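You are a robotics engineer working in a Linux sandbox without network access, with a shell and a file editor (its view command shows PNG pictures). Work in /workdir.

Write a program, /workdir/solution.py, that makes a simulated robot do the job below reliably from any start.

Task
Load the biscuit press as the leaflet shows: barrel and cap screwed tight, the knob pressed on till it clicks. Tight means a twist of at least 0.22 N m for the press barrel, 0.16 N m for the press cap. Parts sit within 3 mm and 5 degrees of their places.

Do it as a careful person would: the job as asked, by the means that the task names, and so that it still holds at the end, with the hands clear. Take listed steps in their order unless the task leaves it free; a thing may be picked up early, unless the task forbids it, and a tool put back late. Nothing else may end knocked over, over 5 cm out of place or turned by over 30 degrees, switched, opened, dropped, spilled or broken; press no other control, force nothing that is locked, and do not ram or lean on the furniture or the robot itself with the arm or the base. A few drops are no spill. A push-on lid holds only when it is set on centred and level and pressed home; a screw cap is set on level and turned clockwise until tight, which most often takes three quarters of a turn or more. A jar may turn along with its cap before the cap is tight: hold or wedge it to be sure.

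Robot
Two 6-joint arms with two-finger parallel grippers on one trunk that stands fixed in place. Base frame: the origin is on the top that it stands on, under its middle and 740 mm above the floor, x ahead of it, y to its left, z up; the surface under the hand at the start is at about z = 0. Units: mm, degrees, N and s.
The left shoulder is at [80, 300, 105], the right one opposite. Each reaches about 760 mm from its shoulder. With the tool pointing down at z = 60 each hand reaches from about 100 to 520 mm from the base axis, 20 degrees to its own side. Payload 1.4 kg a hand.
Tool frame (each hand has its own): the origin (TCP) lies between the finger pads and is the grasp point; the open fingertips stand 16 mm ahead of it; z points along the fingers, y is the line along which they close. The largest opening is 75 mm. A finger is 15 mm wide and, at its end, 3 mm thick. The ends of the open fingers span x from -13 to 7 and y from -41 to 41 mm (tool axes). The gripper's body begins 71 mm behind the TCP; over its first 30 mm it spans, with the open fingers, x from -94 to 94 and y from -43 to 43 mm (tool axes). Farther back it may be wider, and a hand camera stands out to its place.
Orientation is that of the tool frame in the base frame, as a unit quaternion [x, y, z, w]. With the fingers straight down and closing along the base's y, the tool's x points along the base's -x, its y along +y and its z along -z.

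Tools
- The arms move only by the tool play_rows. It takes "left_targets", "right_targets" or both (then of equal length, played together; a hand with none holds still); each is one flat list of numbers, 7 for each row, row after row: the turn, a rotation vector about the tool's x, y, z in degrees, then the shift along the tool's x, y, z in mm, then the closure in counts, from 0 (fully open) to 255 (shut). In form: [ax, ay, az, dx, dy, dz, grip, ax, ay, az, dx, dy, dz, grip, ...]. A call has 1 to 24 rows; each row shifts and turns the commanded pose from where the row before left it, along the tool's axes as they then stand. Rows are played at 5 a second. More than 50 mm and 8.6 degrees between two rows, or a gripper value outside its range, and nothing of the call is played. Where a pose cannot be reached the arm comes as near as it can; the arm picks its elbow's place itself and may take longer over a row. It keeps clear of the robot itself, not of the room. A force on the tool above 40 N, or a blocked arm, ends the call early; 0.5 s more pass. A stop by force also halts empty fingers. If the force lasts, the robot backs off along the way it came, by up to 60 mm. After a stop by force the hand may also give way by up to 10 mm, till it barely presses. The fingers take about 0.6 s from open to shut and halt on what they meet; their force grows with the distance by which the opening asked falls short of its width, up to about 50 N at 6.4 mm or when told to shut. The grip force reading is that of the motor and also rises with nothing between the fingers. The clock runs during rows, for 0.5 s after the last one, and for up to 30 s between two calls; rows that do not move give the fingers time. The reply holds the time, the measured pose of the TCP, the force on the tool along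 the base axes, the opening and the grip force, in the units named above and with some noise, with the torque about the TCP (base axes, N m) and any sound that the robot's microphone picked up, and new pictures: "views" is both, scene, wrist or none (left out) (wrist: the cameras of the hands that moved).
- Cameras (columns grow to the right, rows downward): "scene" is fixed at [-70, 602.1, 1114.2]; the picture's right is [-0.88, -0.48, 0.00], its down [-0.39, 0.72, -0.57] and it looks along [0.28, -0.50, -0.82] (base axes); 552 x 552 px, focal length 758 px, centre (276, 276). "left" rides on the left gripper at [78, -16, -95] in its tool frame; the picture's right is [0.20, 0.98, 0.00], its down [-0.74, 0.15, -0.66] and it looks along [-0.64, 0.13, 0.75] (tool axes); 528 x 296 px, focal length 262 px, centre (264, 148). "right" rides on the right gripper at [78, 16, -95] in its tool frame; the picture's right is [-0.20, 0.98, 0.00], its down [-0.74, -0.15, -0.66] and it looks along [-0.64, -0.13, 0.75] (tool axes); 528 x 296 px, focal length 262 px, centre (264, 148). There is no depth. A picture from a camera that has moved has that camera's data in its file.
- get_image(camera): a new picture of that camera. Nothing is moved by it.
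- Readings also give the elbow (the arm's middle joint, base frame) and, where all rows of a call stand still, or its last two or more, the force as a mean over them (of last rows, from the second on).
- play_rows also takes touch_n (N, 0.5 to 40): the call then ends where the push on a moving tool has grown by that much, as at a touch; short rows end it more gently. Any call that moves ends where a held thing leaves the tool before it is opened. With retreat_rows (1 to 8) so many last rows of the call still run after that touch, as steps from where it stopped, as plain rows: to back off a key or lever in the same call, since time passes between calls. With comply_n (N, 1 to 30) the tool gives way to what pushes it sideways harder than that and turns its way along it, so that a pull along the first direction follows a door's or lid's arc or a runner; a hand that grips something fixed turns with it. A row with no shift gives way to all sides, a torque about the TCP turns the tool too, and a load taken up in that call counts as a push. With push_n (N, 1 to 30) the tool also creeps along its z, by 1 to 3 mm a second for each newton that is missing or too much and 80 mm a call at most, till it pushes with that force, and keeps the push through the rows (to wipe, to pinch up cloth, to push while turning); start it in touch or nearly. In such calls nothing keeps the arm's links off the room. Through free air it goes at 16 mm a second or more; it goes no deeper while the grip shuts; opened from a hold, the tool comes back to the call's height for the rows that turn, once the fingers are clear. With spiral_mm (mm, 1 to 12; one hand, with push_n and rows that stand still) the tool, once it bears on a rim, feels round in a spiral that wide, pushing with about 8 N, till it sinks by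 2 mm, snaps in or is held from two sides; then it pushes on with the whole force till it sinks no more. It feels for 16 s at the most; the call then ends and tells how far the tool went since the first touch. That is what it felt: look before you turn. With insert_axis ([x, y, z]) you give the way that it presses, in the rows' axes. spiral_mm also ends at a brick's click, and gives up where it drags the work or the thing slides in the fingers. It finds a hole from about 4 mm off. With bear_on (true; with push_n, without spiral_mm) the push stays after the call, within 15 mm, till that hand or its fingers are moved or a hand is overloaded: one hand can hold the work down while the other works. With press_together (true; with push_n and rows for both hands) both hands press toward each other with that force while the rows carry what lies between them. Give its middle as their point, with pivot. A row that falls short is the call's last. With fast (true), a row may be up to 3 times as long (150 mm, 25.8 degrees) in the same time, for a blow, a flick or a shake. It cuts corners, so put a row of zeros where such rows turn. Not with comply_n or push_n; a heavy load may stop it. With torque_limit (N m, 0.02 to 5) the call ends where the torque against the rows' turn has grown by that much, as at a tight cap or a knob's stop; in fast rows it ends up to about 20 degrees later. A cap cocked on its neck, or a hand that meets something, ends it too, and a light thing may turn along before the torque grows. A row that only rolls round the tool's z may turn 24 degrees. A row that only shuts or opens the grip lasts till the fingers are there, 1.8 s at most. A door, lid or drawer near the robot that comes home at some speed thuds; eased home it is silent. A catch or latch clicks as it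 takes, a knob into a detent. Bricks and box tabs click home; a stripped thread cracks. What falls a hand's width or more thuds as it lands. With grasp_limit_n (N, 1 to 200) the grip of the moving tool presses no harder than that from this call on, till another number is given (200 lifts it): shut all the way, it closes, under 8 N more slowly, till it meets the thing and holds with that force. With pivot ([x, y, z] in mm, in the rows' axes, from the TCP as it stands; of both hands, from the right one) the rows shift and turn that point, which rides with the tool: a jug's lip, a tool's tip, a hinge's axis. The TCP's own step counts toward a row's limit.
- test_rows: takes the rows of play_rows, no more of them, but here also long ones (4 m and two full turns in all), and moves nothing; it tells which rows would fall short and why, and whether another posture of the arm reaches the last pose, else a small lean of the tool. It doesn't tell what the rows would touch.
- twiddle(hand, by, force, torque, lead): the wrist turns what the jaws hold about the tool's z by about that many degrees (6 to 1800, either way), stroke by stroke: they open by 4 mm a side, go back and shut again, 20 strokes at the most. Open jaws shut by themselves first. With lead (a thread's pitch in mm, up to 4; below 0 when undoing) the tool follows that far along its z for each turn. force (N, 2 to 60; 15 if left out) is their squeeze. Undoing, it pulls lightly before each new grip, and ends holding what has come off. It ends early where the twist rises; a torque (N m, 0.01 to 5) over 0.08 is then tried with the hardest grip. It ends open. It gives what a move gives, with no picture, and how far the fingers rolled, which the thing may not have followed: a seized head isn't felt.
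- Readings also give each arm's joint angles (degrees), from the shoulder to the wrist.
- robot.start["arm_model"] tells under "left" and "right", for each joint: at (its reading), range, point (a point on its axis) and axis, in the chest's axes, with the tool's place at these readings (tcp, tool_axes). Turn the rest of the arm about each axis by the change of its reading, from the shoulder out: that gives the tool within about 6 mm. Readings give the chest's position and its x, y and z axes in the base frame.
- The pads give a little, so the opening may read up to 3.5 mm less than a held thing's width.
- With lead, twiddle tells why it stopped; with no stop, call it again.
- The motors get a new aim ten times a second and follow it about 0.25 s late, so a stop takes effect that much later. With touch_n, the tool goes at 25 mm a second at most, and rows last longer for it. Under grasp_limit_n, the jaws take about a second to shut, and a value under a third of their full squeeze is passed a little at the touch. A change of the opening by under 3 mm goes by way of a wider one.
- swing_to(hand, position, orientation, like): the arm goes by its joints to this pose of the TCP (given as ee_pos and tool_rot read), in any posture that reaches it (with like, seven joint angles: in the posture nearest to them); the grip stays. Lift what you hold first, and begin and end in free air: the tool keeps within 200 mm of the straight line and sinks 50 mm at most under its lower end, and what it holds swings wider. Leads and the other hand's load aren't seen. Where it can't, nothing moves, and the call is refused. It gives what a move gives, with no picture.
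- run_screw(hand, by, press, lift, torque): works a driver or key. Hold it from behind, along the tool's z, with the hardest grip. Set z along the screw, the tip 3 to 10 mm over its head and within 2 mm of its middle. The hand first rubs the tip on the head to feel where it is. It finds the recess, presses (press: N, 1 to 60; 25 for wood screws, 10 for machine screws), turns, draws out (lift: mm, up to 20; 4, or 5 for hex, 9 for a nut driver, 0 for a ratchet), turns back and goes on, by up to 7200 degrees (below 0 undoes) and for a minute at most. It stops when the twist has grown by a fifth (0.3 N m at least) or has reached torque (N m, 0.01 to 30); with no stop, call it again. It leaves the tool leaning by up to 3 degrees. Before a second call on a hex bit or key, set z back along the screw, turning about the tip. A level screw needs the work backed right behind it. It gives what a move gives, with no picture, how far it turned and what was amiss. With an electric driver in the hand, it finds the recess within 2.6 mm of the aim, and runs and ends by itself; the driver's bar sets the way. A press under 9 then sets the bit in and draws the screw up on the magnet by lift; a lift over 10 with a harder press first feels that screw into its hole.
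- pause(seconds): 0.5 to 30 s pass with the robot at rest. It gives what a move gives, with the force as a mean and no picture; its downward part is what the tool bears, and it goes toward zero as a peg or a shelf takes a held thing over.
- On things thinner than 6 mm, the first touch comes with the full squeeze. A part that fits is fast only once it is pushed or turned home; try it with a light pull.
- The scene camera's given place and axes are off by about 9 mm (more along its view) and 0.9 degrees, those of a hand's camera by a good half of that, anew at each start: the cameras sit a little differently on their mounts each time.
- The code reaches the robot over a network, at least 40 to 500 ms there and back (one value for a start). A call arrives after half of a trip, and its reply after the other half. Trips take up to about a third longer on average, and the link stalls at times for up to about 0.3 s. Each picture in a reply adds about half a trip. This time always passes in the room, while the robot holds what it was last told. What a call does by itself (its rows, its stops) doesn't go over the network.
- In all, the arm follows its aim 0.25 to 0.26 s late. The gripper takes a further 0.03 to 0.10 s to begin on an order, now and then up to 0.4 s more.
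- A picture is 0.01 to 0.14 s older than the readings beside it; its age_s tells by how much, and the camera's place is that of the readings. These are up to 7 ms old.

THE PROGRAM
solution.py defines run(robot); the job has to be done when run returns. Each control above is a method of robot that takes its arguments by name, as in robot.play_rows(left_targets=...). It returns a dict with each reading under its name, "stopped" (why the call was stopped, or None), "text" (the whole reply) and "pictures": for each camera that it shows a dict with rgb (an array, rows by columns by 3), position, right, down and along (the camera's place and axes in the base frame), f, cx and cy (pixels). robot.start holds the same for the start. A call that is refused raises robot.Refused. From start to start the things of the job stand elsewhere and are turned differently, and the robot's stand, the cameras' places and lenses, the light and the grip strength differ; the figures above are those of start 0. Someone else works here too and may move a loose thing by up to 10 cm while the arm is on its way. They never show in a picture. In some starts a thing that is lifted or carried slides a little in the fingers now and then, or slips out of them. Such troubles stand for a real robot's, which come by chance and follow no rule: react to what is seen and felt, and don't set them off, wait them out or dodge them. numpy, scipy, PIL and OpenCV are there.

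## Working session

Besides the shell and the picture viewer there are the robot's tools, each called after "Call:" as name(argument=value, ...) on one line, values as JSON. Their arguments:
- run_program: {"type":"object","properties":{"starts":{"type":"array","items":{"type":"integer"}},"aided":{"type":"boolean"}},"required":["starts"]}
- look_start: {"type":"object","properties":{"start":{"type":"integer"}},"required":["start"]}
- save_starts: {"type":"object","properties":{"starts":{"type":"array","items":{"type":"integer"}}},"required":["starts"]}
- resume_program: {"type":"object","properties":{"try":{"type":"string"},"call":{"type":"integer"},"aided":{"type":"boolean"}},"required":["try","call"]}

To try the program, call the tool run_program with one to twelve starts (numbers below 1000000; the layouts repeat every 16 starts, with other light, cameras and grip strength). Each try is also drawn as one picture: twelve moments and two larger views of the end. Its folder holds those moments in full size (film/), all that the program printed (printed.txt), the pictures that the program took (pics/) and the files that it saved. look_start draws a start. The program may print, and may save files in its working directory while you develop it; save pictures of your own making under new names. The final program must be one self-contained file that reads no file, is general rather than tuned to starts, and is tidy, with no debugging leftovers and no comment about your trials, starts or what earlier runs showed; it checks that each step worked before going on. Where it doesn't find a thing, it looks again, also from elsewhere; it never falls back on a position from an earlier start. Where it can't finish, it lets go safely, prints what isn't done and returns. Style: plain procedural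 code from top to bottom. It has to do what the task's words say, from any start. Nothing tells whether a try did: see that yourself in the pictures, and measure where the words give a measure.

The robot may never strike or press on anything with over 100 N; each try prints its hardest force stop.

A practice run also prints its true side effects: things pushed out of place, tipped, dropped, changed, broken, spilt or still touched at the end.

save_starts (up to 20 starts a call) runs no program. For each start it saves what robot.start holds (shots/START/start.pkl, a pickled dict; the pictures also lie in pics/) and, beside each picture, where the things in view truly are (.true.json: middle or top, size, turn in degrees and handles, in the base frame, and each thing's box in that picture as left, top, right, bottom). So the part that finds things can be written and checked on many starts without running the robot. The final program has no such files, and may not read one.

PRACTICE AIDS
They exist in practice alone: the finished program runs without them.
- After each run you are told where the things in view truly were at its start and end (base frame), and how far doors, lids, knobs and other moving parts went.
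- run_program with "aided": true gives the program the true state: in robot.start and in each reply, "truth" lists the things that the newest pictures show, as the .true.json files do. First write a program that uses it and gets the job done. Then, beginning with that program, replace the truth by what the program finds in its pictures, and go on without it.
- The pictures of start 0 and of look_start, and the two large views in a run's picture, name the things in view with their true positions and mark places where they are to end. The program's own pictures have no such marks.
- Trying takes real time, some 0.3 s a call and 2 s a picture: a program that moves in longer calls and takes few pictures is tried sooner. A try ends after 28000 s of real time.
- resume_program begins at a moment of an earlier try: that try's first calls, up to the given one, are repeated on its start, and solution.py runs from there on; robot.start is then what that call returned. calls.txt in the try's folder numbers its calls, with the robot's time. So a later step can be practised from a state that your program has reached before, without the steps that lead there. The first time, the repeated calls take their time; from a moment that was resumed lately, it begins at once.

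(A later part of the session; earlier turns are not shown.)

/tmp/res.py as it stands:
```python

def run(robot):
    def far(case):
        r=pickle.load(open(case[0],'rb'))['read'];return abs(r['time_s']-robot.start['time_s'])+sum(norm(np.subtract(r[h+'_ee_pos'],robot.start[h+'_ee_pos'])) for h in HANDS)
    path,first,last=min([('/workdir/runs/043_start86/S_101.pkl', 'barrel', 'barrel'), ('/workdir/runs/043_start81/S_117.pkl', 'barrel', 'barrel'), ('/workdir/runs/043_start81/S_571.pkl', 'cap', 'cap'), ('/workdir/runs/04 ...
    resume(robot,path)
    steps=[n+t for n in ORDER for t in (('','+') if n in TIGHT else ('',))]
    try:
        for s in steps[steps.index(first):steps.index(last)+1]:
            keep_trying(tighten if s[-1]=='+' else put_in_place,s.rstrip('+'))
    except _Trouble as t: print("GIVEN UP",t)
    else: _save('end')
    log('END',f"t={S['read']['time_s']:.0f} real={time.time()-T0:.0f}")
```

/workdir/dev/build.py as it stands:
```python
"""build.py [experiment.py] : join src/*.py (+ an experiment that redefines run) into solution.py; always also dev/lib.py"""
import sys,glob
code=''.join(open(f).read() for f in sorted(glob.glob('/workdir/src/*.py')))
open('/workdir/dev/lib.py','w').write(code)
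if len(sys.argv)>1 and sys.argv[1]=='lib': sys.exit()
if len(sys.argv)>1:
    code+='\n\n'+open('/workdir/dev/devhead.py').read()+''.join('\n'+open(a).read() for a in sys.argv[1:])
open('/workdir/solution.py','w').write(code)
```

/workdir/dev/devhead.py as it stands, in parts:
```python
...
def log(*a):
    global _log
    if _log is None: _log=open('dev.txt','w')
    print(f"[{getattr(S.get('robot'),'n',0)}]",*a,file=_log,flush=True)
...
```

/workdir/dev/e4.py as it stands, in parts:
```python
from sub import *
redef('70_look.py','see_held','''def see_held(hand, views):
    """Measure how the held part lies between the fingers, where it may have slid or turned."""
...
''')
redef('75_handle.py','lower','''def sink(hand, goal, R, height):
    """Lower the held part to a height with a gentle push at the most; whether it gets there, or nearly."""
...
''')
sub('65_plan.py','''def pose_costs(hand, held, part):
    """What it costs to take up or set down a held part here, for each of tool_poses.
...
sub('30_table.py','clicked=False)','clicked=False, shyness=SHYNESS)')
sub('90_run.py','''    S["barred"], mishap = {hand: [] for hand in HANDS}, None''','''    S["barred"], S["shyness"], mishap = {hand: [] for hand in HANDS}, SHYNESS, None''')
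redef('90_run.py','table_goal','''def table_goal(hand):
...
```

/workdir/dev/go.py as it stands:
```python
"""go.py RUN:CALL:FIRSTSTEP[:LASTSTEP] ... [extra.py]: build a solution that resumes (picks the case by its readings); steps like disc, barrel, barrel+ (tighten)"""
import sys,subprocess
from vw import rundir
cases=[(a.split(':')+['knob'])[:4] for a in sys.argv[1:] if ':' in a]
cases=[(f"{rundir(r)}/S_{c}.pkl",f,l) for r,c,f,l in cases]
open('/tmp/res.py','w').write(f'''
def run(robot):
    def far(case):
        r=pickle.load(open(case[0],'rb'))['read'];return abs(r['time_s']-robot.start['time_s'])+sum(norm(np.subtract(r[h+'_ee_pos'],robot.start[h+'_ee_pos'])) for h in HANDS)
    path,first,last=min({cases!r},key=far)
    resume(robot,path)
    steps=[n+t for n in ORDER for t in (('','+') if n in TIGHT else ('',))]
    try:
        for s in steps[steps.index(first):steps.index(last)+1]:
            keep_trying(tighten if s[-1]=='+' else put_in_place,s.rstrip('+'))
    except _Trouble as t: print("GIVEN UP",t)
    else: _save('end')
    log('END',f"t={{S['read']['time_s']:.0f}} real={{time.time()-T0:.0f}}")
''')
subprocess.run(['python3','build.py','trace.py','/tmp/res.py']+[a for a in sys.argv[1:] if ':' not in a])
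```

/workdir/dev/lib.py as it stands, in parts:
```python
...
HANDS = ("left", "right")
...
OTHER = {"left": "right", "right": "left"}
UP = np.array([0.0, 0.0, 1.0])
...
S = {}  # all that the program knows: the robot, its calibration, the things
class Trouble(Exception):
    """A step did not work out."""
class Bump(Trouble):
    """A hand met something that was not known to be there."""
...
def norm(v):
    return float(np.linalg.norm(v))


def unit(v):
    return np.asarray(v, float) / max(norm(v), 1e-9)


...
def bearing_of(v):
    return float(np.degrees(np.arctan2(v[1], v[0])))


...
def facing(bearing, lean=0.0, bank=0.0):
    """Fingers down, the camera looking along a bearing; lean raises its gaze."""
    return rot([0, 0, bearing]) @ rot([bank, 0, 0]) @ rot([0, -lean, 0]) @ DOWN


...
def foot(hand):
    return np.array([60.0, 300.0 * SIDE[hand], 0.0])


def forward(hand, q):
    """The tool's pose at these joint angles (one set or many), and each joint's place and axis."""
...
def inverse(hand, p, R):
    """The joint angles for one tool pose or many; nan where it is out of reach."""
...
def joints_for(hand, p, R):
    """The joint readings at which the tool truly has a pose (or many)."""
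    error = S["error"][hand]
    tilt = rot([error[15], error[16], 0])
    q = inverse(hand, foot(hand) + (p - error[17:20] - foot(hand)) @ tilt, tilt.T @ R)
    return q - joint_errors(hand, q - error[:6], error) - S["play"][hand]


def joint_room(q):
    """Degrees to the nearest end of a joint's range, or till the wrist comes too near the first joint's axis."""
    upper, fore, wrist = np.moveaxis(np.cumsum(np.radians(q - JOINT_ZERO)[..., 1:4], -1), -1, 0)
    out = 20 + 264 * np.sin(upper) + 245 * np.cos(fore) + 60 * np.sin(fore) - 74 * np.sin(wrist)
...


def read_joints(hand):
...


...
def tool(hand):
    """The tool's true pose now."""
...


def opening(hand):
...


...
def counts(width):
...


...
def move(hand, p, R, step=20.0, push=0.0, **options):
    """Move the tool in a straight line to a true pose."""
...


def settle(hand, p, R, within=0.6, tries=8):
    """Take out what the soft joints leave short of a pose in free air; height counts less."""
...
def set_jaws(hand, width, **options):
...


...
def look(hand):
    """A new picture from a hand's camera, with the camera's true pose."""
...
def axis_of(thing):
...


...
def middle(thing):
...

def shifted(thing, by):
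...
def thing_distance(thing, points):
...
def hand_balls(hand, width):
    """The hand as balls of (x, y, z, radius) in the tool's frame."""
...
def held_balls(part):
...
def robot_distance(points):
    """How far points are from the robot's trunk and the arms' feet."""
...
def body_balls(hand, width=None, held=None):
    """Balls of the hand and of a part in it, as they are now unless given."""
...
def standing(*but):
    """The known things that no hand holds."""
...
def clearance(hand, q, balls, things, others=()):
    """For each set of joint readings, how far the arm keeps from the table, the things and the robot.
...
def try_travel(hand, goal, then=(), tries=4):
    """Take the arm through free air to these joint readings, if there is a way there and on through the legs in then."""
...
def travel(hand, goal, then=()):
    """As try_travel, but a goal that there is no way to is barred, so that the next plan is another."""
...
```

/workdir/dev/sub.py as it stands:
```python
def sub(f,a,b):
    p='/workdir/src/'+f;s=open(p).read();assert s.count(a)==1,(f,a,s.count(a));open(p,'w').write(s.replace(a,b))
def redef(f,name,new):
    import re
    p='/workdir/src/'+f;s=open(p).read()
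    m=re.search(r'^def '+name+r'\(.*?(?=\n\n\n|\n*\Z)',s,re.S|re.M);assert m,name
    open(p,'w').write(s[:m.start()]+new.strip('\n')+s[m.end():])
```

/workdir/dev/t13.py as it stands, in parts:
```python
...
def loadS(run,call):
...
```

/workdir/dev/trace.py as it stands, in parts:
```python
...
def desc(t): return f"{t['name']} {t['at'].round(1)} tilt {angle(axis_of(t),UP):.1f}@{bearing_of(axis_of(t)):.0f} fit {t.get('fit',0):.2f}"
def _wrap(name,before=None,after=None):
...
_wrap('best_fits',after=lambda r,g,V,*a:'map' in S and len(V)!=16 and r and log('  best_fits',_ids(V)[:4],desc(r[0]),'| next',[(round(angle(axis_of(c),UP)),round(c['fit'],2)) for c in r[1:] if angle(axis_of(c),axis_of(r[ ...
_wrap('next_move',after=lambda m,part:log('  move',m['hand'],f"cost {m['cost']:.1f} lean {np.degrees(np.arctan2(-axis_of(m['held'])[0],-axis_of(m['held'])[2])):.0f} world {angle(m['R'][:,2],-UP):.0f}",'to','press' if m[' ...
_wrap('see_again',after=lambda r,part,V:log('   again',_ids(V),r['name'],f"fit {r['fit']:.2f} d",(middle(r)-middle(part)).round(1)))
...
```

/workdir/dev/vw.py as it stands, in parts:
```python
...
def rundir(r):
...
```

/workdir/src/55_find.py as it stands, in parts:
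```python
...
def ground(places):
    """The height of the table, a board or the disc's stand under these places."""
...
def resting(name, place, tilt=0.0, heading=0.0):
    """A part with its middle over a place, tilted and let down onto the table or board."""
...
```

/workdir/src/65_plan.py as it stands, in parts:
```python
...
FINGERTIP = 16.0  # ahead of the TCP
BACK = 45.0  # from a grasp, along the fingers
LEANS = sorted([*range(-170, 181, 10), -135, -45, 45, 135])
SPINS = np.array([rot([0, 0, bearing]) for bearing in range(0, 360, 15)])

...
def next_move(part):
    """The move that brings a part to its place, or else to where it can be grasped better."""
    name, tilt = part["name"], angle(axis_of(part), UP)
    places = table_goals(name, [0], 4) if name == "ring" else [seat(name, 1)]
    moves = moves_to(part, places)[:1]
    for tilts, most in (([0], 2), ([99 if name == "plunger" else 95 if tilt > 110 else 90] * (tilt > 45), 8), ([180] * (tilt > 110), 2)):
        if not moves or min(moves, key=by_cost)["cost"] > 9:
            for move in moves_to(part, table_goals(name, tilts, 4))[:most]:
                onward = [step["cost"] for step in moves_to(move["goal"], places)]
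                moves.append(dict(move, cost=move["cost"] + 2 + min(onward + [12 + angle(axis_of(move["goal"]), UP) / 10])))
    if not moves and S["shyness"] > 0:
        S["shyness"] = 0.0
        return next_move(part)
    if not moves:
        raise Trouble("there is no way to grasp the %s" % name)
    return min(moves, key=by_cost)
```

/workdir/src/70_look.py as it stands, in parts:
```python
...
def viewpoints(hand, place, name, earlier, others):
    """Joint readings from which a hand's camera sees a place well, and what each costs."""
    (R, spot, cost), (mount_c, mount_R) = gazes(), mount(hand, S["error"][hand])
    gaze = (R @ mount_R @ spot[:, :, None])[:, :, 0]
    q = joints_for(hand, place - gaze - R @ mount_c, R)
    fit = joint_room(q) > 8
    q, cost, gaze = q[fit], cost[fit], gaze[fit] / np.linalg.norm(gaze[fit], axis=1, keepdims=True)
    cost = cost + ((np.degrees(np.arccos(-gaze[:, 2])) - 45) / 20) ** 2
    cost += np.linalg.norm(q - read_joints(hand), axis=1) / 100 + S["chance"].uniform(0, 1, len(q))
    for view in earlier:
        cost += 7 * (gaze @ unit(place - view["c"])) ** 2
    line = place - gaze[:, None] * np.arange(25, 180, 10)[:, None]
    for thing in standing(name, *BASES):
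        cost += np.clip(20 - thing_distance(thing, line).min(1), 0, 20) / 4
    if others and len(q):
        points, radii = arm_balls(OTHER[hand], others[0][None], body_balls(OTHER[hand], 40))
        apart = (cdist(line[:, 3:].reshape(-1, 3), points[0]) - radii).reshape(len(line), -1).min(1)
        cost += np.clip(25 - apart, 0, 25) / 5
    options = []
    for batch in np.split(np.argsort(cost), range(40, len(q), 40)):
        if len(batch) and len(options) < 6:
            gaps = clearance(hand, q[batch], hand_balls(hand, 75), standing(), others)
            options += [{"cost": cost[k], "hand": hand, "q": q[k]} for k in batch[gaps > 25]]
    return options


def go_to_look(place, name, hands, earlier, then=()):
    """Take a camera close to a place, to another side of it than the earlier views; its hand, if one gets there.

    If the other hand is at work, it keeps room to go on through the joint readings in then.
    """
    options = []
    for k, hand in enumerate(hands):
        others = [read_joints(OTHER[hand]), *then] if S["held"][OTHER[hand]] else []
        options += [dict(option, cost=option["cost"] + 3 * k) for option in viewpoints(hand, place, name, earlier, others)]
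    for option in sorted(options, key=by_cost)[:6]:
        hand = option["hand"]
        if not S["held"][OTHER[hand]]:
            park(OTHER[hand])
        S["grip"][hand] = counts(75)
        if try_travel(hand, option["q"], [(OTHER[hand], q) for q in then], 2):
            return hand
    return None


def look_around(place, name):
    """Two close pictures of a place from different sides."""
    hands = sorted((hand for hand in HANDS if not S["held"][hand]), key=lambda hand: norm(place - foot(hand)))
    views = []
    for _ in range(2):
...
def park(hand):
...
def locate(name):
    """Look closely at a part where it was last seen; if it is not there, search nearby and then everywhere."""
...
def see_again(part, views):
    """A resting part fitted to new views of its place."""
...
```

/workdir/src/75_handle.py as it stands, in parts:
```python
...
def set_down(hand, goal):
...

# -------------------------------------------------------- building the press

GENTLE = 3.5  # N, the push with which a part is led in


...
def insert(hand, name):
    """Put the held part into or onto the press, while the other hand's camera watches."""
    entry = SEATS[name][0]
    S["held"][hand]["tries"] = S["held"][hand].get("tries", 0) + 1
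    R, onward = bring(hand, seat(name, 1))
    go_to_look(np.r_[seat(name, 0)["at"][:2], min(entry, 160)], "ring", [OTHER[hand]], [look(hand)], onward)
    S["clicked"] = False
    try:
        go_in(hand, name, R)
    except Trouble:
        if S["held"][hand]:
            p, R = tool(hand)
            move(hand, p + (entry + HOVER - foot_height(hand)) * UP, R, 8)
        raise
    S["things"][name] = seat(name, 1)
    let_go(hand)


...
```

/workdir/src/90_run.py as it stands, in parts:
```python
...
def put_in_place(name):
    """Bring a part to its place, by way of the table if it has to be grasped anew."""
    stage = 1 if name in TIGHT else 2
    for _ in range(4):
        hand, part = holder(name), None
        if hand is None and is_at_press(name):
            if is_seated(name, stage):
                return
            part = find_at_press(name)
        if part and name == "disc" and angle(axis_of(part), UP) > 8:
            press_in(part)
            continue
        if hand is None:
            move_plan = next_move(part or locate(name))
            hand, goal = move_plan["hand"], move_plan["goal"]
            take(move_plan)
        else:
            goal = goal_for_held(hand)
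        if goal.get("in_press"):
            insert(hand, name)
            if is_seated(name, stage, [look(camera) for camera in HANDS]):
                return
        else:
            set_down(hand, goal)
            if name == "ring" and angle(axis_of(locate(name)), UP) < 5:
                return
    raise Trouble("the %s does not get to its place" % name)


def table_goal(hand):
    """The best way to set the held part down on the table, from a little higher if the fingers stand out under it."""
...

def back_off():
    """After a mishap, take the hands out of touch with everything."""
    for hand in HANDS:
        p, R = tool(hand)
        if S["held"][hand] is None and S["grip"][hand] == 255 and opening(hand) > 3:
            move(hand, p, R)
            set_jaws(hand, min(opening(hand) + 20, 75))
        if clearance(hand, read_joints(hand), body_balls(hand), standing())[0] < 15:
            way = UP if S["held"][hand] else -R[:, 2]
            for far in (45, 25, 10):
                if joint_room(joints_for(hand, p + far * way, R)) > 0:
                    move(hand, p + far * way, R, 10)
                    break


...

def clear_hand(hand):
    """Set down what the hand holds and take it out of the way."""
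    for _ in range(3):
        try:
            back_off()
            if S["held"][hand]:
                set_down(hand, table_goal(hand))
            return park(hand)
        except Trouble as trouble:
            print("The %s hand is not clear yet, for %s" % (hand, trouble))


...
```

```bash
cd /workdir/dev; python3 - <<'E'
from sub import *
sub('65_plan.py','''    """The move that brings a part to its place, or else to where it can be grasped better."""''','''    """The move that brings a part to its place, or else to where it can be grasped better; None if there is none."""''')
sub('65_plan.py','''    if not moves:
        raise Trouble("there is no way to grasp the %s" % name)
    return min(moves, key=by_cost)
''','''    return min(moves, key=by_cost, default=None)


def room_round(part):
    """How far a resting part is from the robot and the other things."""
    points = held_balls(part)[:, :3] + 3 * UP
    gaps = [thing_distance(thing, points) for thing in standing(part["name"])]
    return float(np.min(gaps + [robot_distance(points)]))


def shoves(part):
    """Ways to push a part, with the shut fingertips, out of a corner where it cannot be grasped."""
    turns = np.array([facing(*angles) for angles in product(range(0, 360, 15), (-20, 0, 20, 40), (-30, 0, 30))])
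    rim, options = held_balls(part)[:, :3], []
    for way in map(level, range(0, 360, 30)):
        rooms = [room_round(shifted(part, far * way)) for far in range(0, SHOVE + 1, 10)]
        if min(rooms) < min(rooms[0], 10) - 3:
            continue
        behind = middle(part) - (((middle(part) - rim) @ way).max() + 12) * way
        reach = min(norm((middle(part) + SHOVE * way - foot(hand))[:2]) for hand in HANDS)
        for hand, height in product(HANDS, (8, 15, 23)):
            p, back = np.r_[behind[:2], rim[:, 2].min() + height] - FINGERTIP * turns[:, :, 2], BACK * turns[:, :, 2]
            places = np.array([p - back, p, p + SHOVE / 2 * way, p + (SHOVE + 6) * way, p + (SHOVE - 6) * way - back])
            q, balls = joints_for(hand, places, np.array([turns] * len(places))), hand_balls(hand, 0)
            to_part = thing_distance(part, p[:, None] + balls[:, :3] @ turns.transpose(0, 2, 1)) - balls[:, 3]
            fit = np.flatnonzero((joint_room(q).min(0) > 6) & (to_part.min(1) > 2) & (to_part[:, 0] < 20))
            if len(fit):
                gaps = clearance(hand, q[:, fit].reshape(-1, 6), balls, standing(part["name"]))
                gaps = gaps.reshape(len(places), -1).min(0)
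                cost = np.maximum(8 - gaps, 0) / 2 - 4 * turns[fit, 2, 2] - np.abs(turns[fit, :, 1] @ way)
                cost += abs(reach - 275) / 60 - min(rooms[-1], 50) / 6 + height / 15
                options += [{"cost": c, "hand": hand, "places": places[:, k], "R": turns[k], "way": way}
                            for c, k, gap in zip(cost, fit, gaps) if gap > 1]
    return options
''')
sub('65_plan.py','''BACK = 45.0  # from a grasp, along the fingers
''','''BACK = 45.0  # from a grasp, along the fingers
SHOVE = 60  # how far a part is pushed at a time
''')
sub('75_handle.py','''

# -------------------------------------------------------- building the press
''','''

def shove(part):
    """Push a part along the table to where it has more room."""
    options = [] if "lift" in part else shoves(part)
    if not options:
        raise Trouble("there is no way to grasp the %s" % part["name"])
    hand, (over, *places), R, way = (min(options, key=by_cost)[key] for key in ("hand", "places", "R", "way"))
    park(OTHER[hand])
    set_jaws(hand, 0)
    travel(hand, joints_for(hand, over, R), joints_for(hand, np.array(places), R))
    settle(hand, over, R, 1.5, 4)
    shift = middle(see_again(part, [look(hand)])) - middle(part)
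    for p in places + shift:
        if move(hand, p, R, 5)["stopped"] or norm(tool(hand)[0] - p) > 15:
            raise Bump("the %s does not give way" % part["name"])
    S["things"][part["name"]] = shifted(part, shift + SHOVE * way)


# -------------------------------------------------------- building the press
''')
sub('90_run.py','''        if hand is None:
            move_plan = next_move(part or locate(name))
            hand, goal''','''        if hand is None:
            part = part or locate(name)
            move_plan = next_move(part)
            if move_plan is None:
                shove(part)
                continue
            hand, goal''')
sub('90_run.py','for _ in range(4):\n        hand, part = holder','for _ in range(5):\n        hand, part = holder')
# recovery: either hand may go first
redef('90_run.py','back_off','''def back_off(hand):
    """After a mishap, take a hand out of touch with everything."""
    p, R = tool(hand)
    if S["held"][hand] is None and S["grip"][hand] == 255 and opening(hand) > 3:
        move(hand, p, R)
        set_jaws(hand, min(opening(hand) + 20, 75))
    if clearance(hand, read_joints(hand), body_balls(hand), standing())[0] < 15:
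        way = UP if S["held"][hand] else -R[:, 2]
        for far in (45, 25, 10):
            if joint_room(joints_for(hand, p + far * way, R)) > 0:
                move(hand, p + far * way, R, 10)
                break


def clear_arms():
    """Take both hands out of the way, in whichever order that can be done."""
    for hand in 2 * sorted(HANDS, key=lambda hand: S["held"][hand] is not None):
        try:
            back_off(hand)
            park(hand)
        except Trouble as trouble:
            print("The %s hand is not clear yet, for %s" % (hand, trouble))
''')
sub('90_run.py','''    back_off()
    for hand in HANDS:
        park(hand)
    if isinstance''','''    clear_arms()
    if isinstance''')
redef('90_run.py','clear_hand','''def finish():
    """Set down what the hands still hold and take them out of the way."""
    for hand in HANDS * 3:
        if S["held"][hand]:
            clear_arms()
            try:
                if S["held"][hand]:
                    set_down(hand, table_goal(hand))
            except Trouble as trouble:
                print("The %s hand is not empty yet, for %s" % (hand, trouble))
    clear_arms()
''')
sub('90_run.py','''    for hand in HANDS:
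        clear_hand(hand)
''','''    finish()
''')
redef('70_look.py','go_to_look','''def go_to_look(place, name, hands, earlier, then=()):
    """Take a camera close to a place, to another side of it than the earlier views; its hand, if one gets there.

    If the other hand is at work, it keeps room, with some to spare, to go on through the joint readings in then.
    """
    options = []
    for k, hand in enumerate(hands):
        others = [read_joints(OTHER[hand]), *then] if S["held"][OTHER[hand]] else []
        options += [dict(option, cost=option["cost"] + 3 * k)
                    for option in viewpoints(hand, place, name, earlier, others)]
    for option in sorted(options, key=by_cost)[:10]:
        hand, legs = option["hand"], []
        if then:
            p, R, _ = forward(hand, option["q"])
            nearer = inverse(hand, p + 15 * unit((tool(OTHER[hand])[0] - p) * [1, 1, 0]), R)
            legs = [(hand, nearer)] * bool(joint_room(nearer) > 0) + [(OTHER[hand], q) for q in then]
        if not S["held"][OTHER[hand]]:
            park(OTHER[hand])
        S["grip"][hand] = counts(75)
        if try_travel(hand, option["q"], legs, 2):
            return hand
    return None
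''')
sub('70_look.py','if len(batch) and len(options) < 6:','if len(batch) and len(options) < 10:')
E
python3 build.py lib; ls ../runs/049_start91/*.pkl ../runs/049_start101/*.pkl | sed 's/.*runs.//' | tr '\n' ' '
cat > t42.py <<'E'
from t13 import *
import time
loadS('049_start91',int(sys.argv[1]));part=S['things']['cocoa roll'];print(part['at'],axis_of(part),S['things']['ring']['at'])
t=time.time();print(next_move(part),time.time()-t);t=time.time();o=shoves(part);print(len(o),time.time()-t)
for b in sorted(o,key=by_cost)[:3]: print(b['cost'],b['hand'],b['way'],b['R'][:,2].round(2),b['R'][:,1],b['places'][1])
E
OMP_NUM_THREADS=1 python3 t42.py 318 2>&1 | tail
```

```text
049_start101/S_29.pkl 049_start101/S_65.pkl 049_start101/log.pkl 049_start101/views.pkl 049_start91/S_111.pkl 049_start91/S_153.pkl 049_start91/S_218.pkl 049_start91/S_255.pkl 049_start91/S_292.pkl 049_start91/S_30.pkl 049_start91/S_315.pkl 049_start91/S_332.pkl 049_start91/S_66.pkl 049_start91/log.pkl 049_start91/views.pkl   File "/workdir/dev/t42.py", line 3, in <module>
    loadS('049_start91',int(sys.argv[1]));part=S['things']['cocoa roll'];print(part['at'],axis_of(part),S['things']['ring']['at'])
    ~~~~~^^^^^^^^^^^^^^^^^^^^^^^^^^^^^^^^
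  File "/workdir/dev/t13.py", line 7, in loadS
    _loadS(run,call);S.setdefault("clicked",False);S.setdefault("shyness",10.0);note_known_table()
    ~~~~~~^^^^^^^^^^
  File "/workdir/dev/t13.py", line 9, in _loadS
    S.clear();S.update(pickle.load(open(rundir(run)+f'/S_{call}.pkl','rb')))
                                   ~~~~^^^^^^^^^^^^^^^^^^^^^^^^^^^^^^^^^^^
FileNotFoundError: [Errno 2] No such file or directory: '/workdir/runs/049_start91/S_318.pkl'
```

```bash
cd /workdir/dev; OMP_NUM_THREADS=1 python3 t42.py 315 2>&1 | tail;  grep -v "every row" ../runs/049_start91/dev.txt | cut -c1-200 | tail -28 | head -18
```

```text
[159.5 112.9  20.6] [ 1.  -0.1 -0. ] [179.4  50.7   0.1]
None 4.398851633071899
41 4.01326584815979
-2.7536842566181883 left [-0.9  0.5  0. ] [-0.5 -0.5 -0.7] [ 0.8 -0.2 -0.5] [212.9 103.1  25.9]
-2.667167952880381 left [-0.9  0.5  0. ] [-0.4 -0.6 -0.7] [ 0.9 -0.  -0.5] [210.5 105.   25.9]
-2.220350923284855 left [-0.9  0.5  0. ] [-0.5 -0.5 -0.7] [ 0.8 -0.2 -0.5] [212.9 103.1  33.9]
[251]    robot: heard: thud
[255]    again ['63l', '64r'] ring fit 0.50 d [0.1 0.  0. ]
[255]    seated ['63l', '64r'] plain roll 0.34 plain roll [179.5  50.1  18.7] tilt 1.3@-107 fit 0.37 ring [179.2  50.9   0.1]
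[255] ===== put cocoa roll t=446 real=768
[264]   best_fits ['65l', '66l'] cocoa roll [200.9 170.3   0.1] tilt 0.1@129 fit 0.45 | next [(90, 0.17), (90, 0.15)]
[264]   move right cost 1.9 lean 20 world 20 to press
[270]    again ['67r'] cocoa roll fit 0.38 d [-0.2 -0.1 -0. ]
[272]    again ['68r'] cocoa roll fit 0.38 d [-0.1 -0.1 -0. ]
[276]    again ['69r'] cocoa roll fit 0.38 d [ 0.1  0.1 -0.1]
[279]    in hand ['70r'] held [ 7.8  0.4 29.6] lean 20.4 y-0.2 fit 0.40
[281]    robot: heard: thud / stopped in row 9 (right hand): the held thing left the tool; the commanded pose is now the measured one
[281] TROUBLE the cocoa roll slipped out of the fingers < check_hold play try_travel travel bring insert put_in_place keep_trying run fit 0.41
[292]   best_fits ['71l', '72l'] ring [179.3  50.8   0.1] tilt 0.1@-34 fit 0.47 | next [(180, 0.16)]
[292] ===== put cocoa roll t=516 real=830
[299]   best_fits ['73l', '74l'] cocoa roll [165.8 205.4  20.6] tilt 90.0@3 fit 0.02 | next [(90, np.float64(0.01)), (90, np.float64(0.01))]
[299]   best_fits ['73l', '74l'] cocoa roll [159.6 113.   20.8] tilt 90.0@-3 fit 0.42 | next [(90, 0.17), (90, 0.16)]
[306]   best_fits ['75l', '76l'] cocoa roll [159.5 112.9  20.6] tilt 90.0@-3 fit 0.43 | next [(90, 0.22), (0, 0.21)]
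[306] TROUBLE there is no way to grasp the cocoa roll < next_move next_move put_in_place keep_trying run fit 0.16
```

```bash
cd /workdir/dev; cat >> trace.py <<'E'
_wrap('shove',before=lambda p:log('   shove',desc(p)))
E
sed -i "s/_wrap('next_move',after=lambda m,part:log/_wrap('next_move',after=lambda m,part:m and log/" trace.py; python3 go.py "049_start91:292:cocoa roll:cocoa roll" "049_start101:65:disc:disc"
```

```text
(no output)
```

Call:
resume_program(try="049_start91", call=292, aided=true)

```text
start 91: the program ran to its end; ended at 736 s after 102 calls; force stops 0; side effects: none; picture: runs/050_start91/film.png
truly, at the start (base frame, mm): press foot ring middle [428.0, 74.0, 15.0], turned 176.0 degrees; star disc middle [287.0, 250.0, 31.0], turned -90.0 degrees; plain dough roll middle [349.0, 354.0, 15.0], turned -114.0 degrees; cocoa dough roll middle [208.0, 166.0, 15.0], turned 160.0 degrees; press barrel middle [391.0, -69.0, 73.0], turned -161.0 degrees; press cap middle [312.0, 53.0, 12.0], turned 46.0 degrees; plunger knob middle [304.0, 134.0, 13.0], turned -68.0 degrees; dough board middle [355.0, 250.0, 15.0], turned -90.0 degrees; press parts board middle [358.0, -103.0, 9.0], turned -71.0 degrees; apple juice pipette middle [380.0, 580.0, 37.0], turned -90.0 degrees; grape juice pipette middle [336.0, 579.0, 37.0], turned -90.0 degrees; biscuit press leaflet middle [619.0, 80.0, 133.0], turned -93.0 degrees; pipette rack middle [315.0, 580.0, 15.0], turned -90.0 degrees; four cup tin middle [315.0, 725.0, 14.0], turned -90.0 degrees
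truly, at the end (base frame, mm): press foot ring middle [183.0, 47.0, 15.0], turned 114.0 degrees; plain dough roll middle [183.0, 46.0, 33.0], turned 130.0 degrees; cocoa dough roll middle [184.0, 46.0, 63.0], turned -147.0 degrees; press plunger middle [333.0, -167.0, 71.0], turned 40.0 degrees; press barrel middle [183.0, 47.0, 73.0], turned -173.0 degrees; press cap middle [312.0, 53.0, 12.0], turned 46.0 degrees; plunger knob middle [304.0, 134.0, 13.0], turned -68.0 degrees; dough board middle [355.0, 250.0, 15.0], turned -90.0 degrees; press parts board middle [358.0, -103.0, 9.0], turned -71.0 degrees; apple juice pipette middle [248.0, 579.0, 37.0], turned -90.0 degrees; grape juice pipette middle [292.0, 581.0, 37.0], turned -90.0 degrees; grape juice pipette middle [336.0, 579.0, 37.0], turned -90.0 degrees; pipette rack middle [315.0, 580.0, 15.0], turned -90.0 degrees; apple juice pipette middle [380.0, 580.0, 37.0], turned -90.0 degrees; biscuit press leaflet middle [619.0, 80.0, 133.0], turned -93.0 degrees
Trying again, for the cocoa roll slipped out of the fingers
```

Call:
resume_program(try="049_start101", call=65, aided=true)

```text
start 101: the program ran to its end; ended at 184 s after 36 calls; force stops 0; side effects: none; picture: runs/051_start101/film.png
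truly, at the start (base frame, mm): press foot ring middle [261.0, 52.0, 15.0], turned 179.0 degrees; star disc middle [234.0, 237.0, 31.0], turned -80.0 degrees; plain dough roll middle [336.0, 293.0, 33.0], turned 112.0 degrees; cocoa dough roll middle [265.0, 132.0, 21.0], turned -173.0 degrees; press plunger middle [414.0, -20.0, 53.0], turned -45.0 degrees; press barrel middle [147.0, -84.0, 55.0], turned 99.0 degrees; press cap middle [245.0, -269.0, 25.0], turned -116.0 degrees; dough board middle [301.0, 248.0, 15.0], turned -80.0 degrees; press parts board middle [310.0, -189.0, 9.0], turned -89.0 degrees; apple juice pipette middle [330.0, 530.0, 37.0], turned -90.0 degrees; pipette rack middle [265.0, 530.0, 15.0], turned -90.0 degrees; biscuit press leaflet middle [583.0, 36.0, 133.0], turned -90.0 degrees; four cup tin middle [265.0, 675.0, 14.0], turned -90.0 degrees; cake feeding leaflet middle [514.0, 725.0, 133.0], turned -90.0 degrees
truly, at the end (base frame, mm): press foot ring middle [170.0, 43.0, 15.0], turned -155.0 degrees; star disc middle [170.0, 43.0, 17.0], turned -154.0 degrees; plain dough roll middle [336.0, 293.0, 33.0], turned 112.0 degrees; cocoa dough roll middle [265.0, 132.0, 21.0], turned -173.0 degrees; press plunger middle [414.0, -20.0, 53.0], turned -45.0 degrees; press barrel middle [147.0, -84.0, 55.0], turned 99.0 degrees; press cap middle [245.0, -269.0, 25.0], turned -116.0 degrees; press parts board middle [310.0, -189.0, 9.0], turned -89.0 degrees; biscuit press leaflet middle [583.0, 36.0, 133.0], turned -90.0 degrees; dough board middle [301.0, 248.0, 15.0], turned -80.0 degrees
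```

```bash
cd /workdir; for r in 050_start91 051_start101; do echo "== $r"; grep -v "every row" runs/$r/dev.txt | cut -c1-170 | head -40; done
```

```text
== 050_start91
[292] ===== put cocoa roll t=517 real=325
[299]   best_fits ['0l', '1l'] cocoa roll [175.3 175.4  -0.1] tilt 0.0@10 fit 0.02 | next [(90, np.float64(0.02)), (90, np.float64(0.02))]
[299]   best_fits ['0l', '1l'] cocoa roll [159.6 112.9  20.8] tilt 90.0@-3 fit 0.45 | next [(90, 0.17), (90, 0.17)]
[306]   best_fits ['2l', '3l'] cocoa roll [159.6 113.1  20.6] tilt 90.0@-3 fit 0.45 | next [(90, 0.23), (0, 0.23)]
[306]    shove cocoa roll [159.6 113.1  20.6] tilt 90.0@-3 fit 0.45
[312]    again ['4l'] cocoa roll fit 0.36 d [-0.5 -0.7 -0.1]
[323]   best_fits ['5l', '6l'] cocoa roll [117.5 117.7  20.5] tilt 90.0@30 fit 0.12 | next [(90, np.float64(0.05)), (90, 0.05)]
[323]    anyhow cocoa roll [118.2 114.6  21.5] tilt 93.3@5 fit 0.47
[323]    anyhow cocoa roll [132.  109.7  18.9] tilt 63.1@67 fit 0.24
[323]    anyhow cocoa roll [138.5 103.5  13.5] tilt 60.9@113 fit 0.30
[323]   move left cost 11.9 lean 70 world 17 to press
[327]    again ['7l'] cocoa roll fit 0.38 d [-0.5  0.1 -0.1]
[329]    again ['8l'] cocoa roll fit 0.33 d [-0.2 -0.4 -0.1]
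[332]    again ['9l'] cocoa roll fit 0.34 d [ 0.   0.2 -0.1]
[334]    robot: stopped in row 3 (left hand): the held thing left the tool; the commanded pose is now the measured one
[334] TROUBLE the cocoa roll slipped out of the fingers < check_hold play move take put_in_place keep_trying fit 0.34
[347]   best_fits ['10l', '11l'] ring [179.2  50.7   0.2] tilt 0.1@69 fit 0.40 | next [(180, 0.12)]
[347] ===== put cocoa roll t=669 real=448
[354]   best_fits ['12l', '13l'] cocoa roll [126.6 116.7  -0. ] tilt 0.1@-19 fit 0.54 | next [(90, 0.18), (90, np.float64(0.18))]
[354]   move right cost 3.3 lean 20 world 20 to press
[360]    again ['14r'] cocoa roll fit 0.41 d [ 0.3 -0.3 -0. ]
[362]    again ['15r'] cocoa roll fit 0.39 d [-0.3  0.  -0.1]
[365]    again ['16r'] cocoa roll fit 0.37 d [-0.   0.1 -0.1]
[368]    in hand ['17r'] held [ 6.2 -0.2 28.5] lean 20.3 y0.1 fit 0.40
[375]    in hand ['19l', '20r'] held [ 6.2 -0.  27.6] lean 19.6 y0.2 fit 0.53
[375]    again ['19l', '20r'] ring fit 0.41 d [ 0.  -0.2 -0.1]
[383]    in hand ['21l', '22r'] held [ 5.5 -0.1 27.5] lean 19.4 y0.2 fit 0.48
[383]    again ['21l', '22r'] ring fit 0.40 d [ 0.2  0.1 -0. ]
[387]    lined up F [-0.2 -0.2 -0.4] Tz -0.01 w 41.2 foot [  0.2   0.4 132.4] goal [  0.    0.  118.9]
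[388]    lowered 119 F [0.5 0.2 0.4] Tz 0.01 w 41.2 foot [ -1.5   0.2 118.9]
[394]    again ['23l', '24r'] ring fit 0.43 d [ 0.2 -0.3  0. ]
[394]    seated ['23l', '24r'] cocoa roll 0.39 cocoa roll [180.9  50.2  49. ] tilt 0.8@97 fit 0.21 ring [179.6  50.2   0.1]
[394] ===== end t=735 real=505
[394] END t=735 real=505
== 051_start101
[65] ===== put disc t=132 real=64
[72]   best_fits ['0l', '1l'] disc [244.7 237.6  30. ] tilt 0.0@92 fit 0.61 | next []
[72]   move left cost 2.4 lean -0 world 0 to press
[76]    again ['2l'] disc fit 0.52 d [-0. -0.  0.]
[78]    again ['3l'] disc fit 0.51 d [ 0.1 -0.   0. ]
[82]    again ['4l'] disc fit 0.50 d [-0.2  0.   0.1]
[85]    in hand ['5l'] held [-0.   0.2  7.1] lean -0.5 y0.0 fit 0.43
[92]    in hand ['7l', '8r'] held [0.  0.3 7.1] lean -0.5 y0.0 fit 0.46
[92]    again ['7l', '8r'] ring fit 0.57 d [-0.   0.3  0.1]
[94]    lined up F [-0.4  0.5  0.3] Tz 0.04 w 48.7 foot [ 0.2 -0.  46.1] goal [ 0.   0.  40.9]
[95]    lowered 41 F [-0.4 -0.1  0.4] Tz 0.02 w 48.7 foot [-0.5 -0.3 42.3]
[101]    again ['9l', '10r'] ring fit 0.62 d [-0.1  0.2  0.3]
[101]    seated ['9l', '10r'] disc 0.15 disc [180.4  43.1  16. ] tilt 0.6@27 fit 0.46 ring [180.5  43.7   0.4]
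[101] ===== end t=183 real=107
[101] END t=183 real=107
```

```bash
cd /workdir/dev; grep -n "^def resting" -A22 ../src/55_find.py; grep -n "^def stances" -A22 ../src/55_find.py; cat > t43.py <<'E'
from t13 import *
import glob,time
rng=np.random.default_rng(int(sys.argv[1]));t0=time.time()
T={'disc':[0],'barrel':[90,90,0],'cocoa roll':[90,90,0],'plunger':[99,0],'cap':[0,180],'knob':[0,180,60]}
while time.time()-t0<500:
    run=f'049_start{rng.choice([90,92,93,94,95,96,97,98,99,100])}'
    name=str(rng.choice(list(T)))
    line=[l for l in open(rundir(run)+'/dev.txt') if '===== put '+name in l][0];call=int(line[1:line.index(']')])
    loadS(run,call);a,b=S['things'][name]['at'],S['things']['ring']['at'];tilt=rng.choice(T[name])
    for _ in range(3000):
        k=rng.uniform(0,1.1);at=a+(b-a)*k+rng.normal(0,45,3);part=resting(name,at[:2],tilt,rng.uniform(0,360))
        r=room_round(part)
        if 0<r<8 and ground(at)==0 and at[0]>20: break
    else: continue
    near=min(standing(name),key=lambda t:thing_distance(t,held_balls(part)[:,:3]+3*UP).min())['name']
    m=next_move(part);res=f"grasp {m['cost']:.0f} {'press' if m['goal'].get('in_press') else 'table'}" if m else ('shove' if shoves(part) else 'NONE')
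    print(name,tilt,res,'|',near,round(r),run[-8:],call,middle(part).round(),round(bearing_of(axis_of(part))),flush=True)
E
(OMP_NUM_THREADS=1 python3 t43.py 1 > /tmp/c1.txt 2>&1 &) ; OMP_NUM_THREADS=1 python3 t43.py 2 > /tmp/c2.txt 2>&1; sleep 15; cat /tmp/c1.txt /tmp/c2.txt | sed 's/cocoa roll/roll/' | awk '{print $1,$2,$3}' | sort | uniq -c; grep -h "NONE\|shove" /tmp/c1.txt /tmp/c2.txt | head -40
```

```text
103:def resting(name, place, tilt=0.0, heading=0.0):
104-    """A part with its middle over a place, tilted and let down onto the table or board."""
105-    part = new_thing(name, np.zeros(3), rot([0, 0, heading]) @ rot([0, tilt, 0]))
106-    part = shifted(part, np.r_[place[:2], 0] - middle(part))
107-    points = corner_points(part)
108-    under = ground(points) if 0 < tilt < 45 else ground(middle(part))
109-    return shifted(part, UP * (under - points[:, 2]).max())
110-
111-
112-def stances(name, place):
113-    """The ways in which a part can rest at a place, the upright one first."""
114-    headings = range(0, 180 if name in ROLLS else 360, 15 if HEIGHT[name] > 50 else 30)
115-    parts = [resting(name, place, tilt, heading) for tilt in RESTS[name] for heading in (headings if tilt % 180 else [0])]
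116-    return parts + [shifted(parts[0], HEIGHT["stand"] * UP)] * (name == "disc" and "stand" not in S["things"])
117-
118-
119-def views_of(place, views, most=5):
120-    shown = [v for v in views if in_sight(v, project(v, place), 8) and norm(v["c"] - place) < 520]
121-    return sorted(shown, key=lambda v: norm(v["c"] - place))[:most]
122-
123-
124-def open_cells(name):
125-    """The plan's cells where a part could stand."""
112:def stances(name, place):
113-    """The ways in which a part can rest at a place, the upright one first."""
114-    headings = range(0, 180 if name in ROLLS else 360, 15 if HEIGHT[name] > 50 else 30)
115-    parts = [resting(name, place, tilt, heading) for tilt in RESTS[name] for heading in (headings if tilt % 180 else [0])]
116-    return parts + [shifted(parts[0], HEIGHT["stand"] * UP)] * (name == "disc" and "stand" not in S["things"])
117-
118-
119-def views_of(place, views, most=5):
120-    shown = [v for v in views if in_sight(v, project(v, place), 8) and norm(v["c"] - place) < 520]
121-    return sorted(shown, key=lambda v: norm(v["c"] - place))[:most]
122-
123-
124-def open_cells(name):
125-    """The plan's cells where a part could stand."""
126-    points = np.dstack([PLAN, ground(PLAN) + 10])
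127-    free = (robot_distance(points) > 10) & (PLAN[:, :, 0] > -10)
128-    for other in standing(name, *BASES):
129-        free &= thing_distance(other, points) > 8
130-    if "leaflet" in S["things"]:
131-        local = (points - S["things"]["leaflet"]["at"]) @ S["things"]["leaflet"]["R"]
132-        free &= (local[:, :, 2] > HEIGHT["leaflet"] + 8) | (np.abs(local[:, :, 1]) > 300)
133-    return free
134-
      7 barrel 0 grasp
      2 barrel 90 NONE
     20 barrel 90 grasp
      2 barrel 90 shove
     25 cap 0 grasp
      2 cap 0 shove
     17 cap 180 grasp
      1 cap 180 shove
     28 disc 0 grasp
      3 disc 0 shove
     15 knob 0 grasp
      6 knob 180 grasp
      1 knob 180 shove
      1 knob 60 NONE
      9 knob 60 grasp
      6 knob 60 shove
     20 plunger 0 grasp
      2 plunger 99 NONE
      6 plunger 99 grasp
      6 plunger 99 shove
     11 roll 0 grasp
      1 roll 90 NONE
     18 roll 90 grasp
      3 roll 90 shove
knob 60 shove | ring 8 start100 490 [216.  20.  17.] -132
cocoa roll 90 shove | first board 3 _start93 261 [491. -56.  21.] 73
barrel 90 NONE | ring 7 _start96 115 [154.   3.  26.] -16
knob 60 shove | ring 4 _start95 506 [209.  55.  17.] -88
knob 180 shove | ring 1 _start95 506 [213.  94.  13.] -118
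cocoa roll 90 shove | plunger 5 _start93 261 [211.  39.  21.] -29
plunger 99 shove | second board 4 _start90 331 [ 196. -115.   15.] -158
cap 180 shove | ring 5 _start97 337 [ 86. -55.  12.] 90
cocoa roll 90 shove | cap 5 _start95 266 [90. 14. 21.] 101
barrel 90 shove | ring 4 _start96 115 [ 98. -77.  26.] 115
disc 0 shove | plunger 2 _start93 67 [206.  48.   1.] 0
knob 60 shove | ring 4 _start93 484 [201.  76.  17.] 80
plunger 99 shove | ring 4 _start94 326 [187. -10.  15.] -63
cap 0 shove | ring 6 start100 369 [108.  38.  12.] 0
barrel 90 shove | ring 7 _start97 103 [ 123. -138.   26.] 3
plunger 99 shove | ring 8 _start94 326 [174. -21.  15.] -93
knob 60 NONE | ring 5 _start90 499 [111. -78.  17.] 120
barrel 90 NONE | ring 5 _start95 118 [181.  51.  26.] 42
plunger 99 shove | cap 2 start100 321 [248. -74.  15.] -26
disc 0 shove | ring 0 _start92 69 [303. 119.   1.] 0
plunger 99 shove | cap 3 start100 321 [282. -83.  15.] 0
cocoa roll 90 NONE | ring 6 _start96 263 [ 93. -83.  21.] 172
knob 60 shove | ring 5 _start93 484 [182. 126.  17.] 111
knob 60 shove | ring 6 _start99 444 [269.  44.  17.] 45
cap 0 shove | ring 3 _start97 337 [ 91. -45.  12.] 0
plunger 99 NONE | ring 1 _start90 331 [101. -58.  15.] -42
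knob 60 shove | first board 4 _start97 456 [ 214. -154.   17.] 145
plunger 99 NONE | ring 3 _start96 301 [182. -92.  15.] -118
plunger 99 shove | second board 0 _start98 330 [235. 119.  15.] -165
disc 0 shove | ring 7 _start96 70 [ 87. -43.   1.] 0
```

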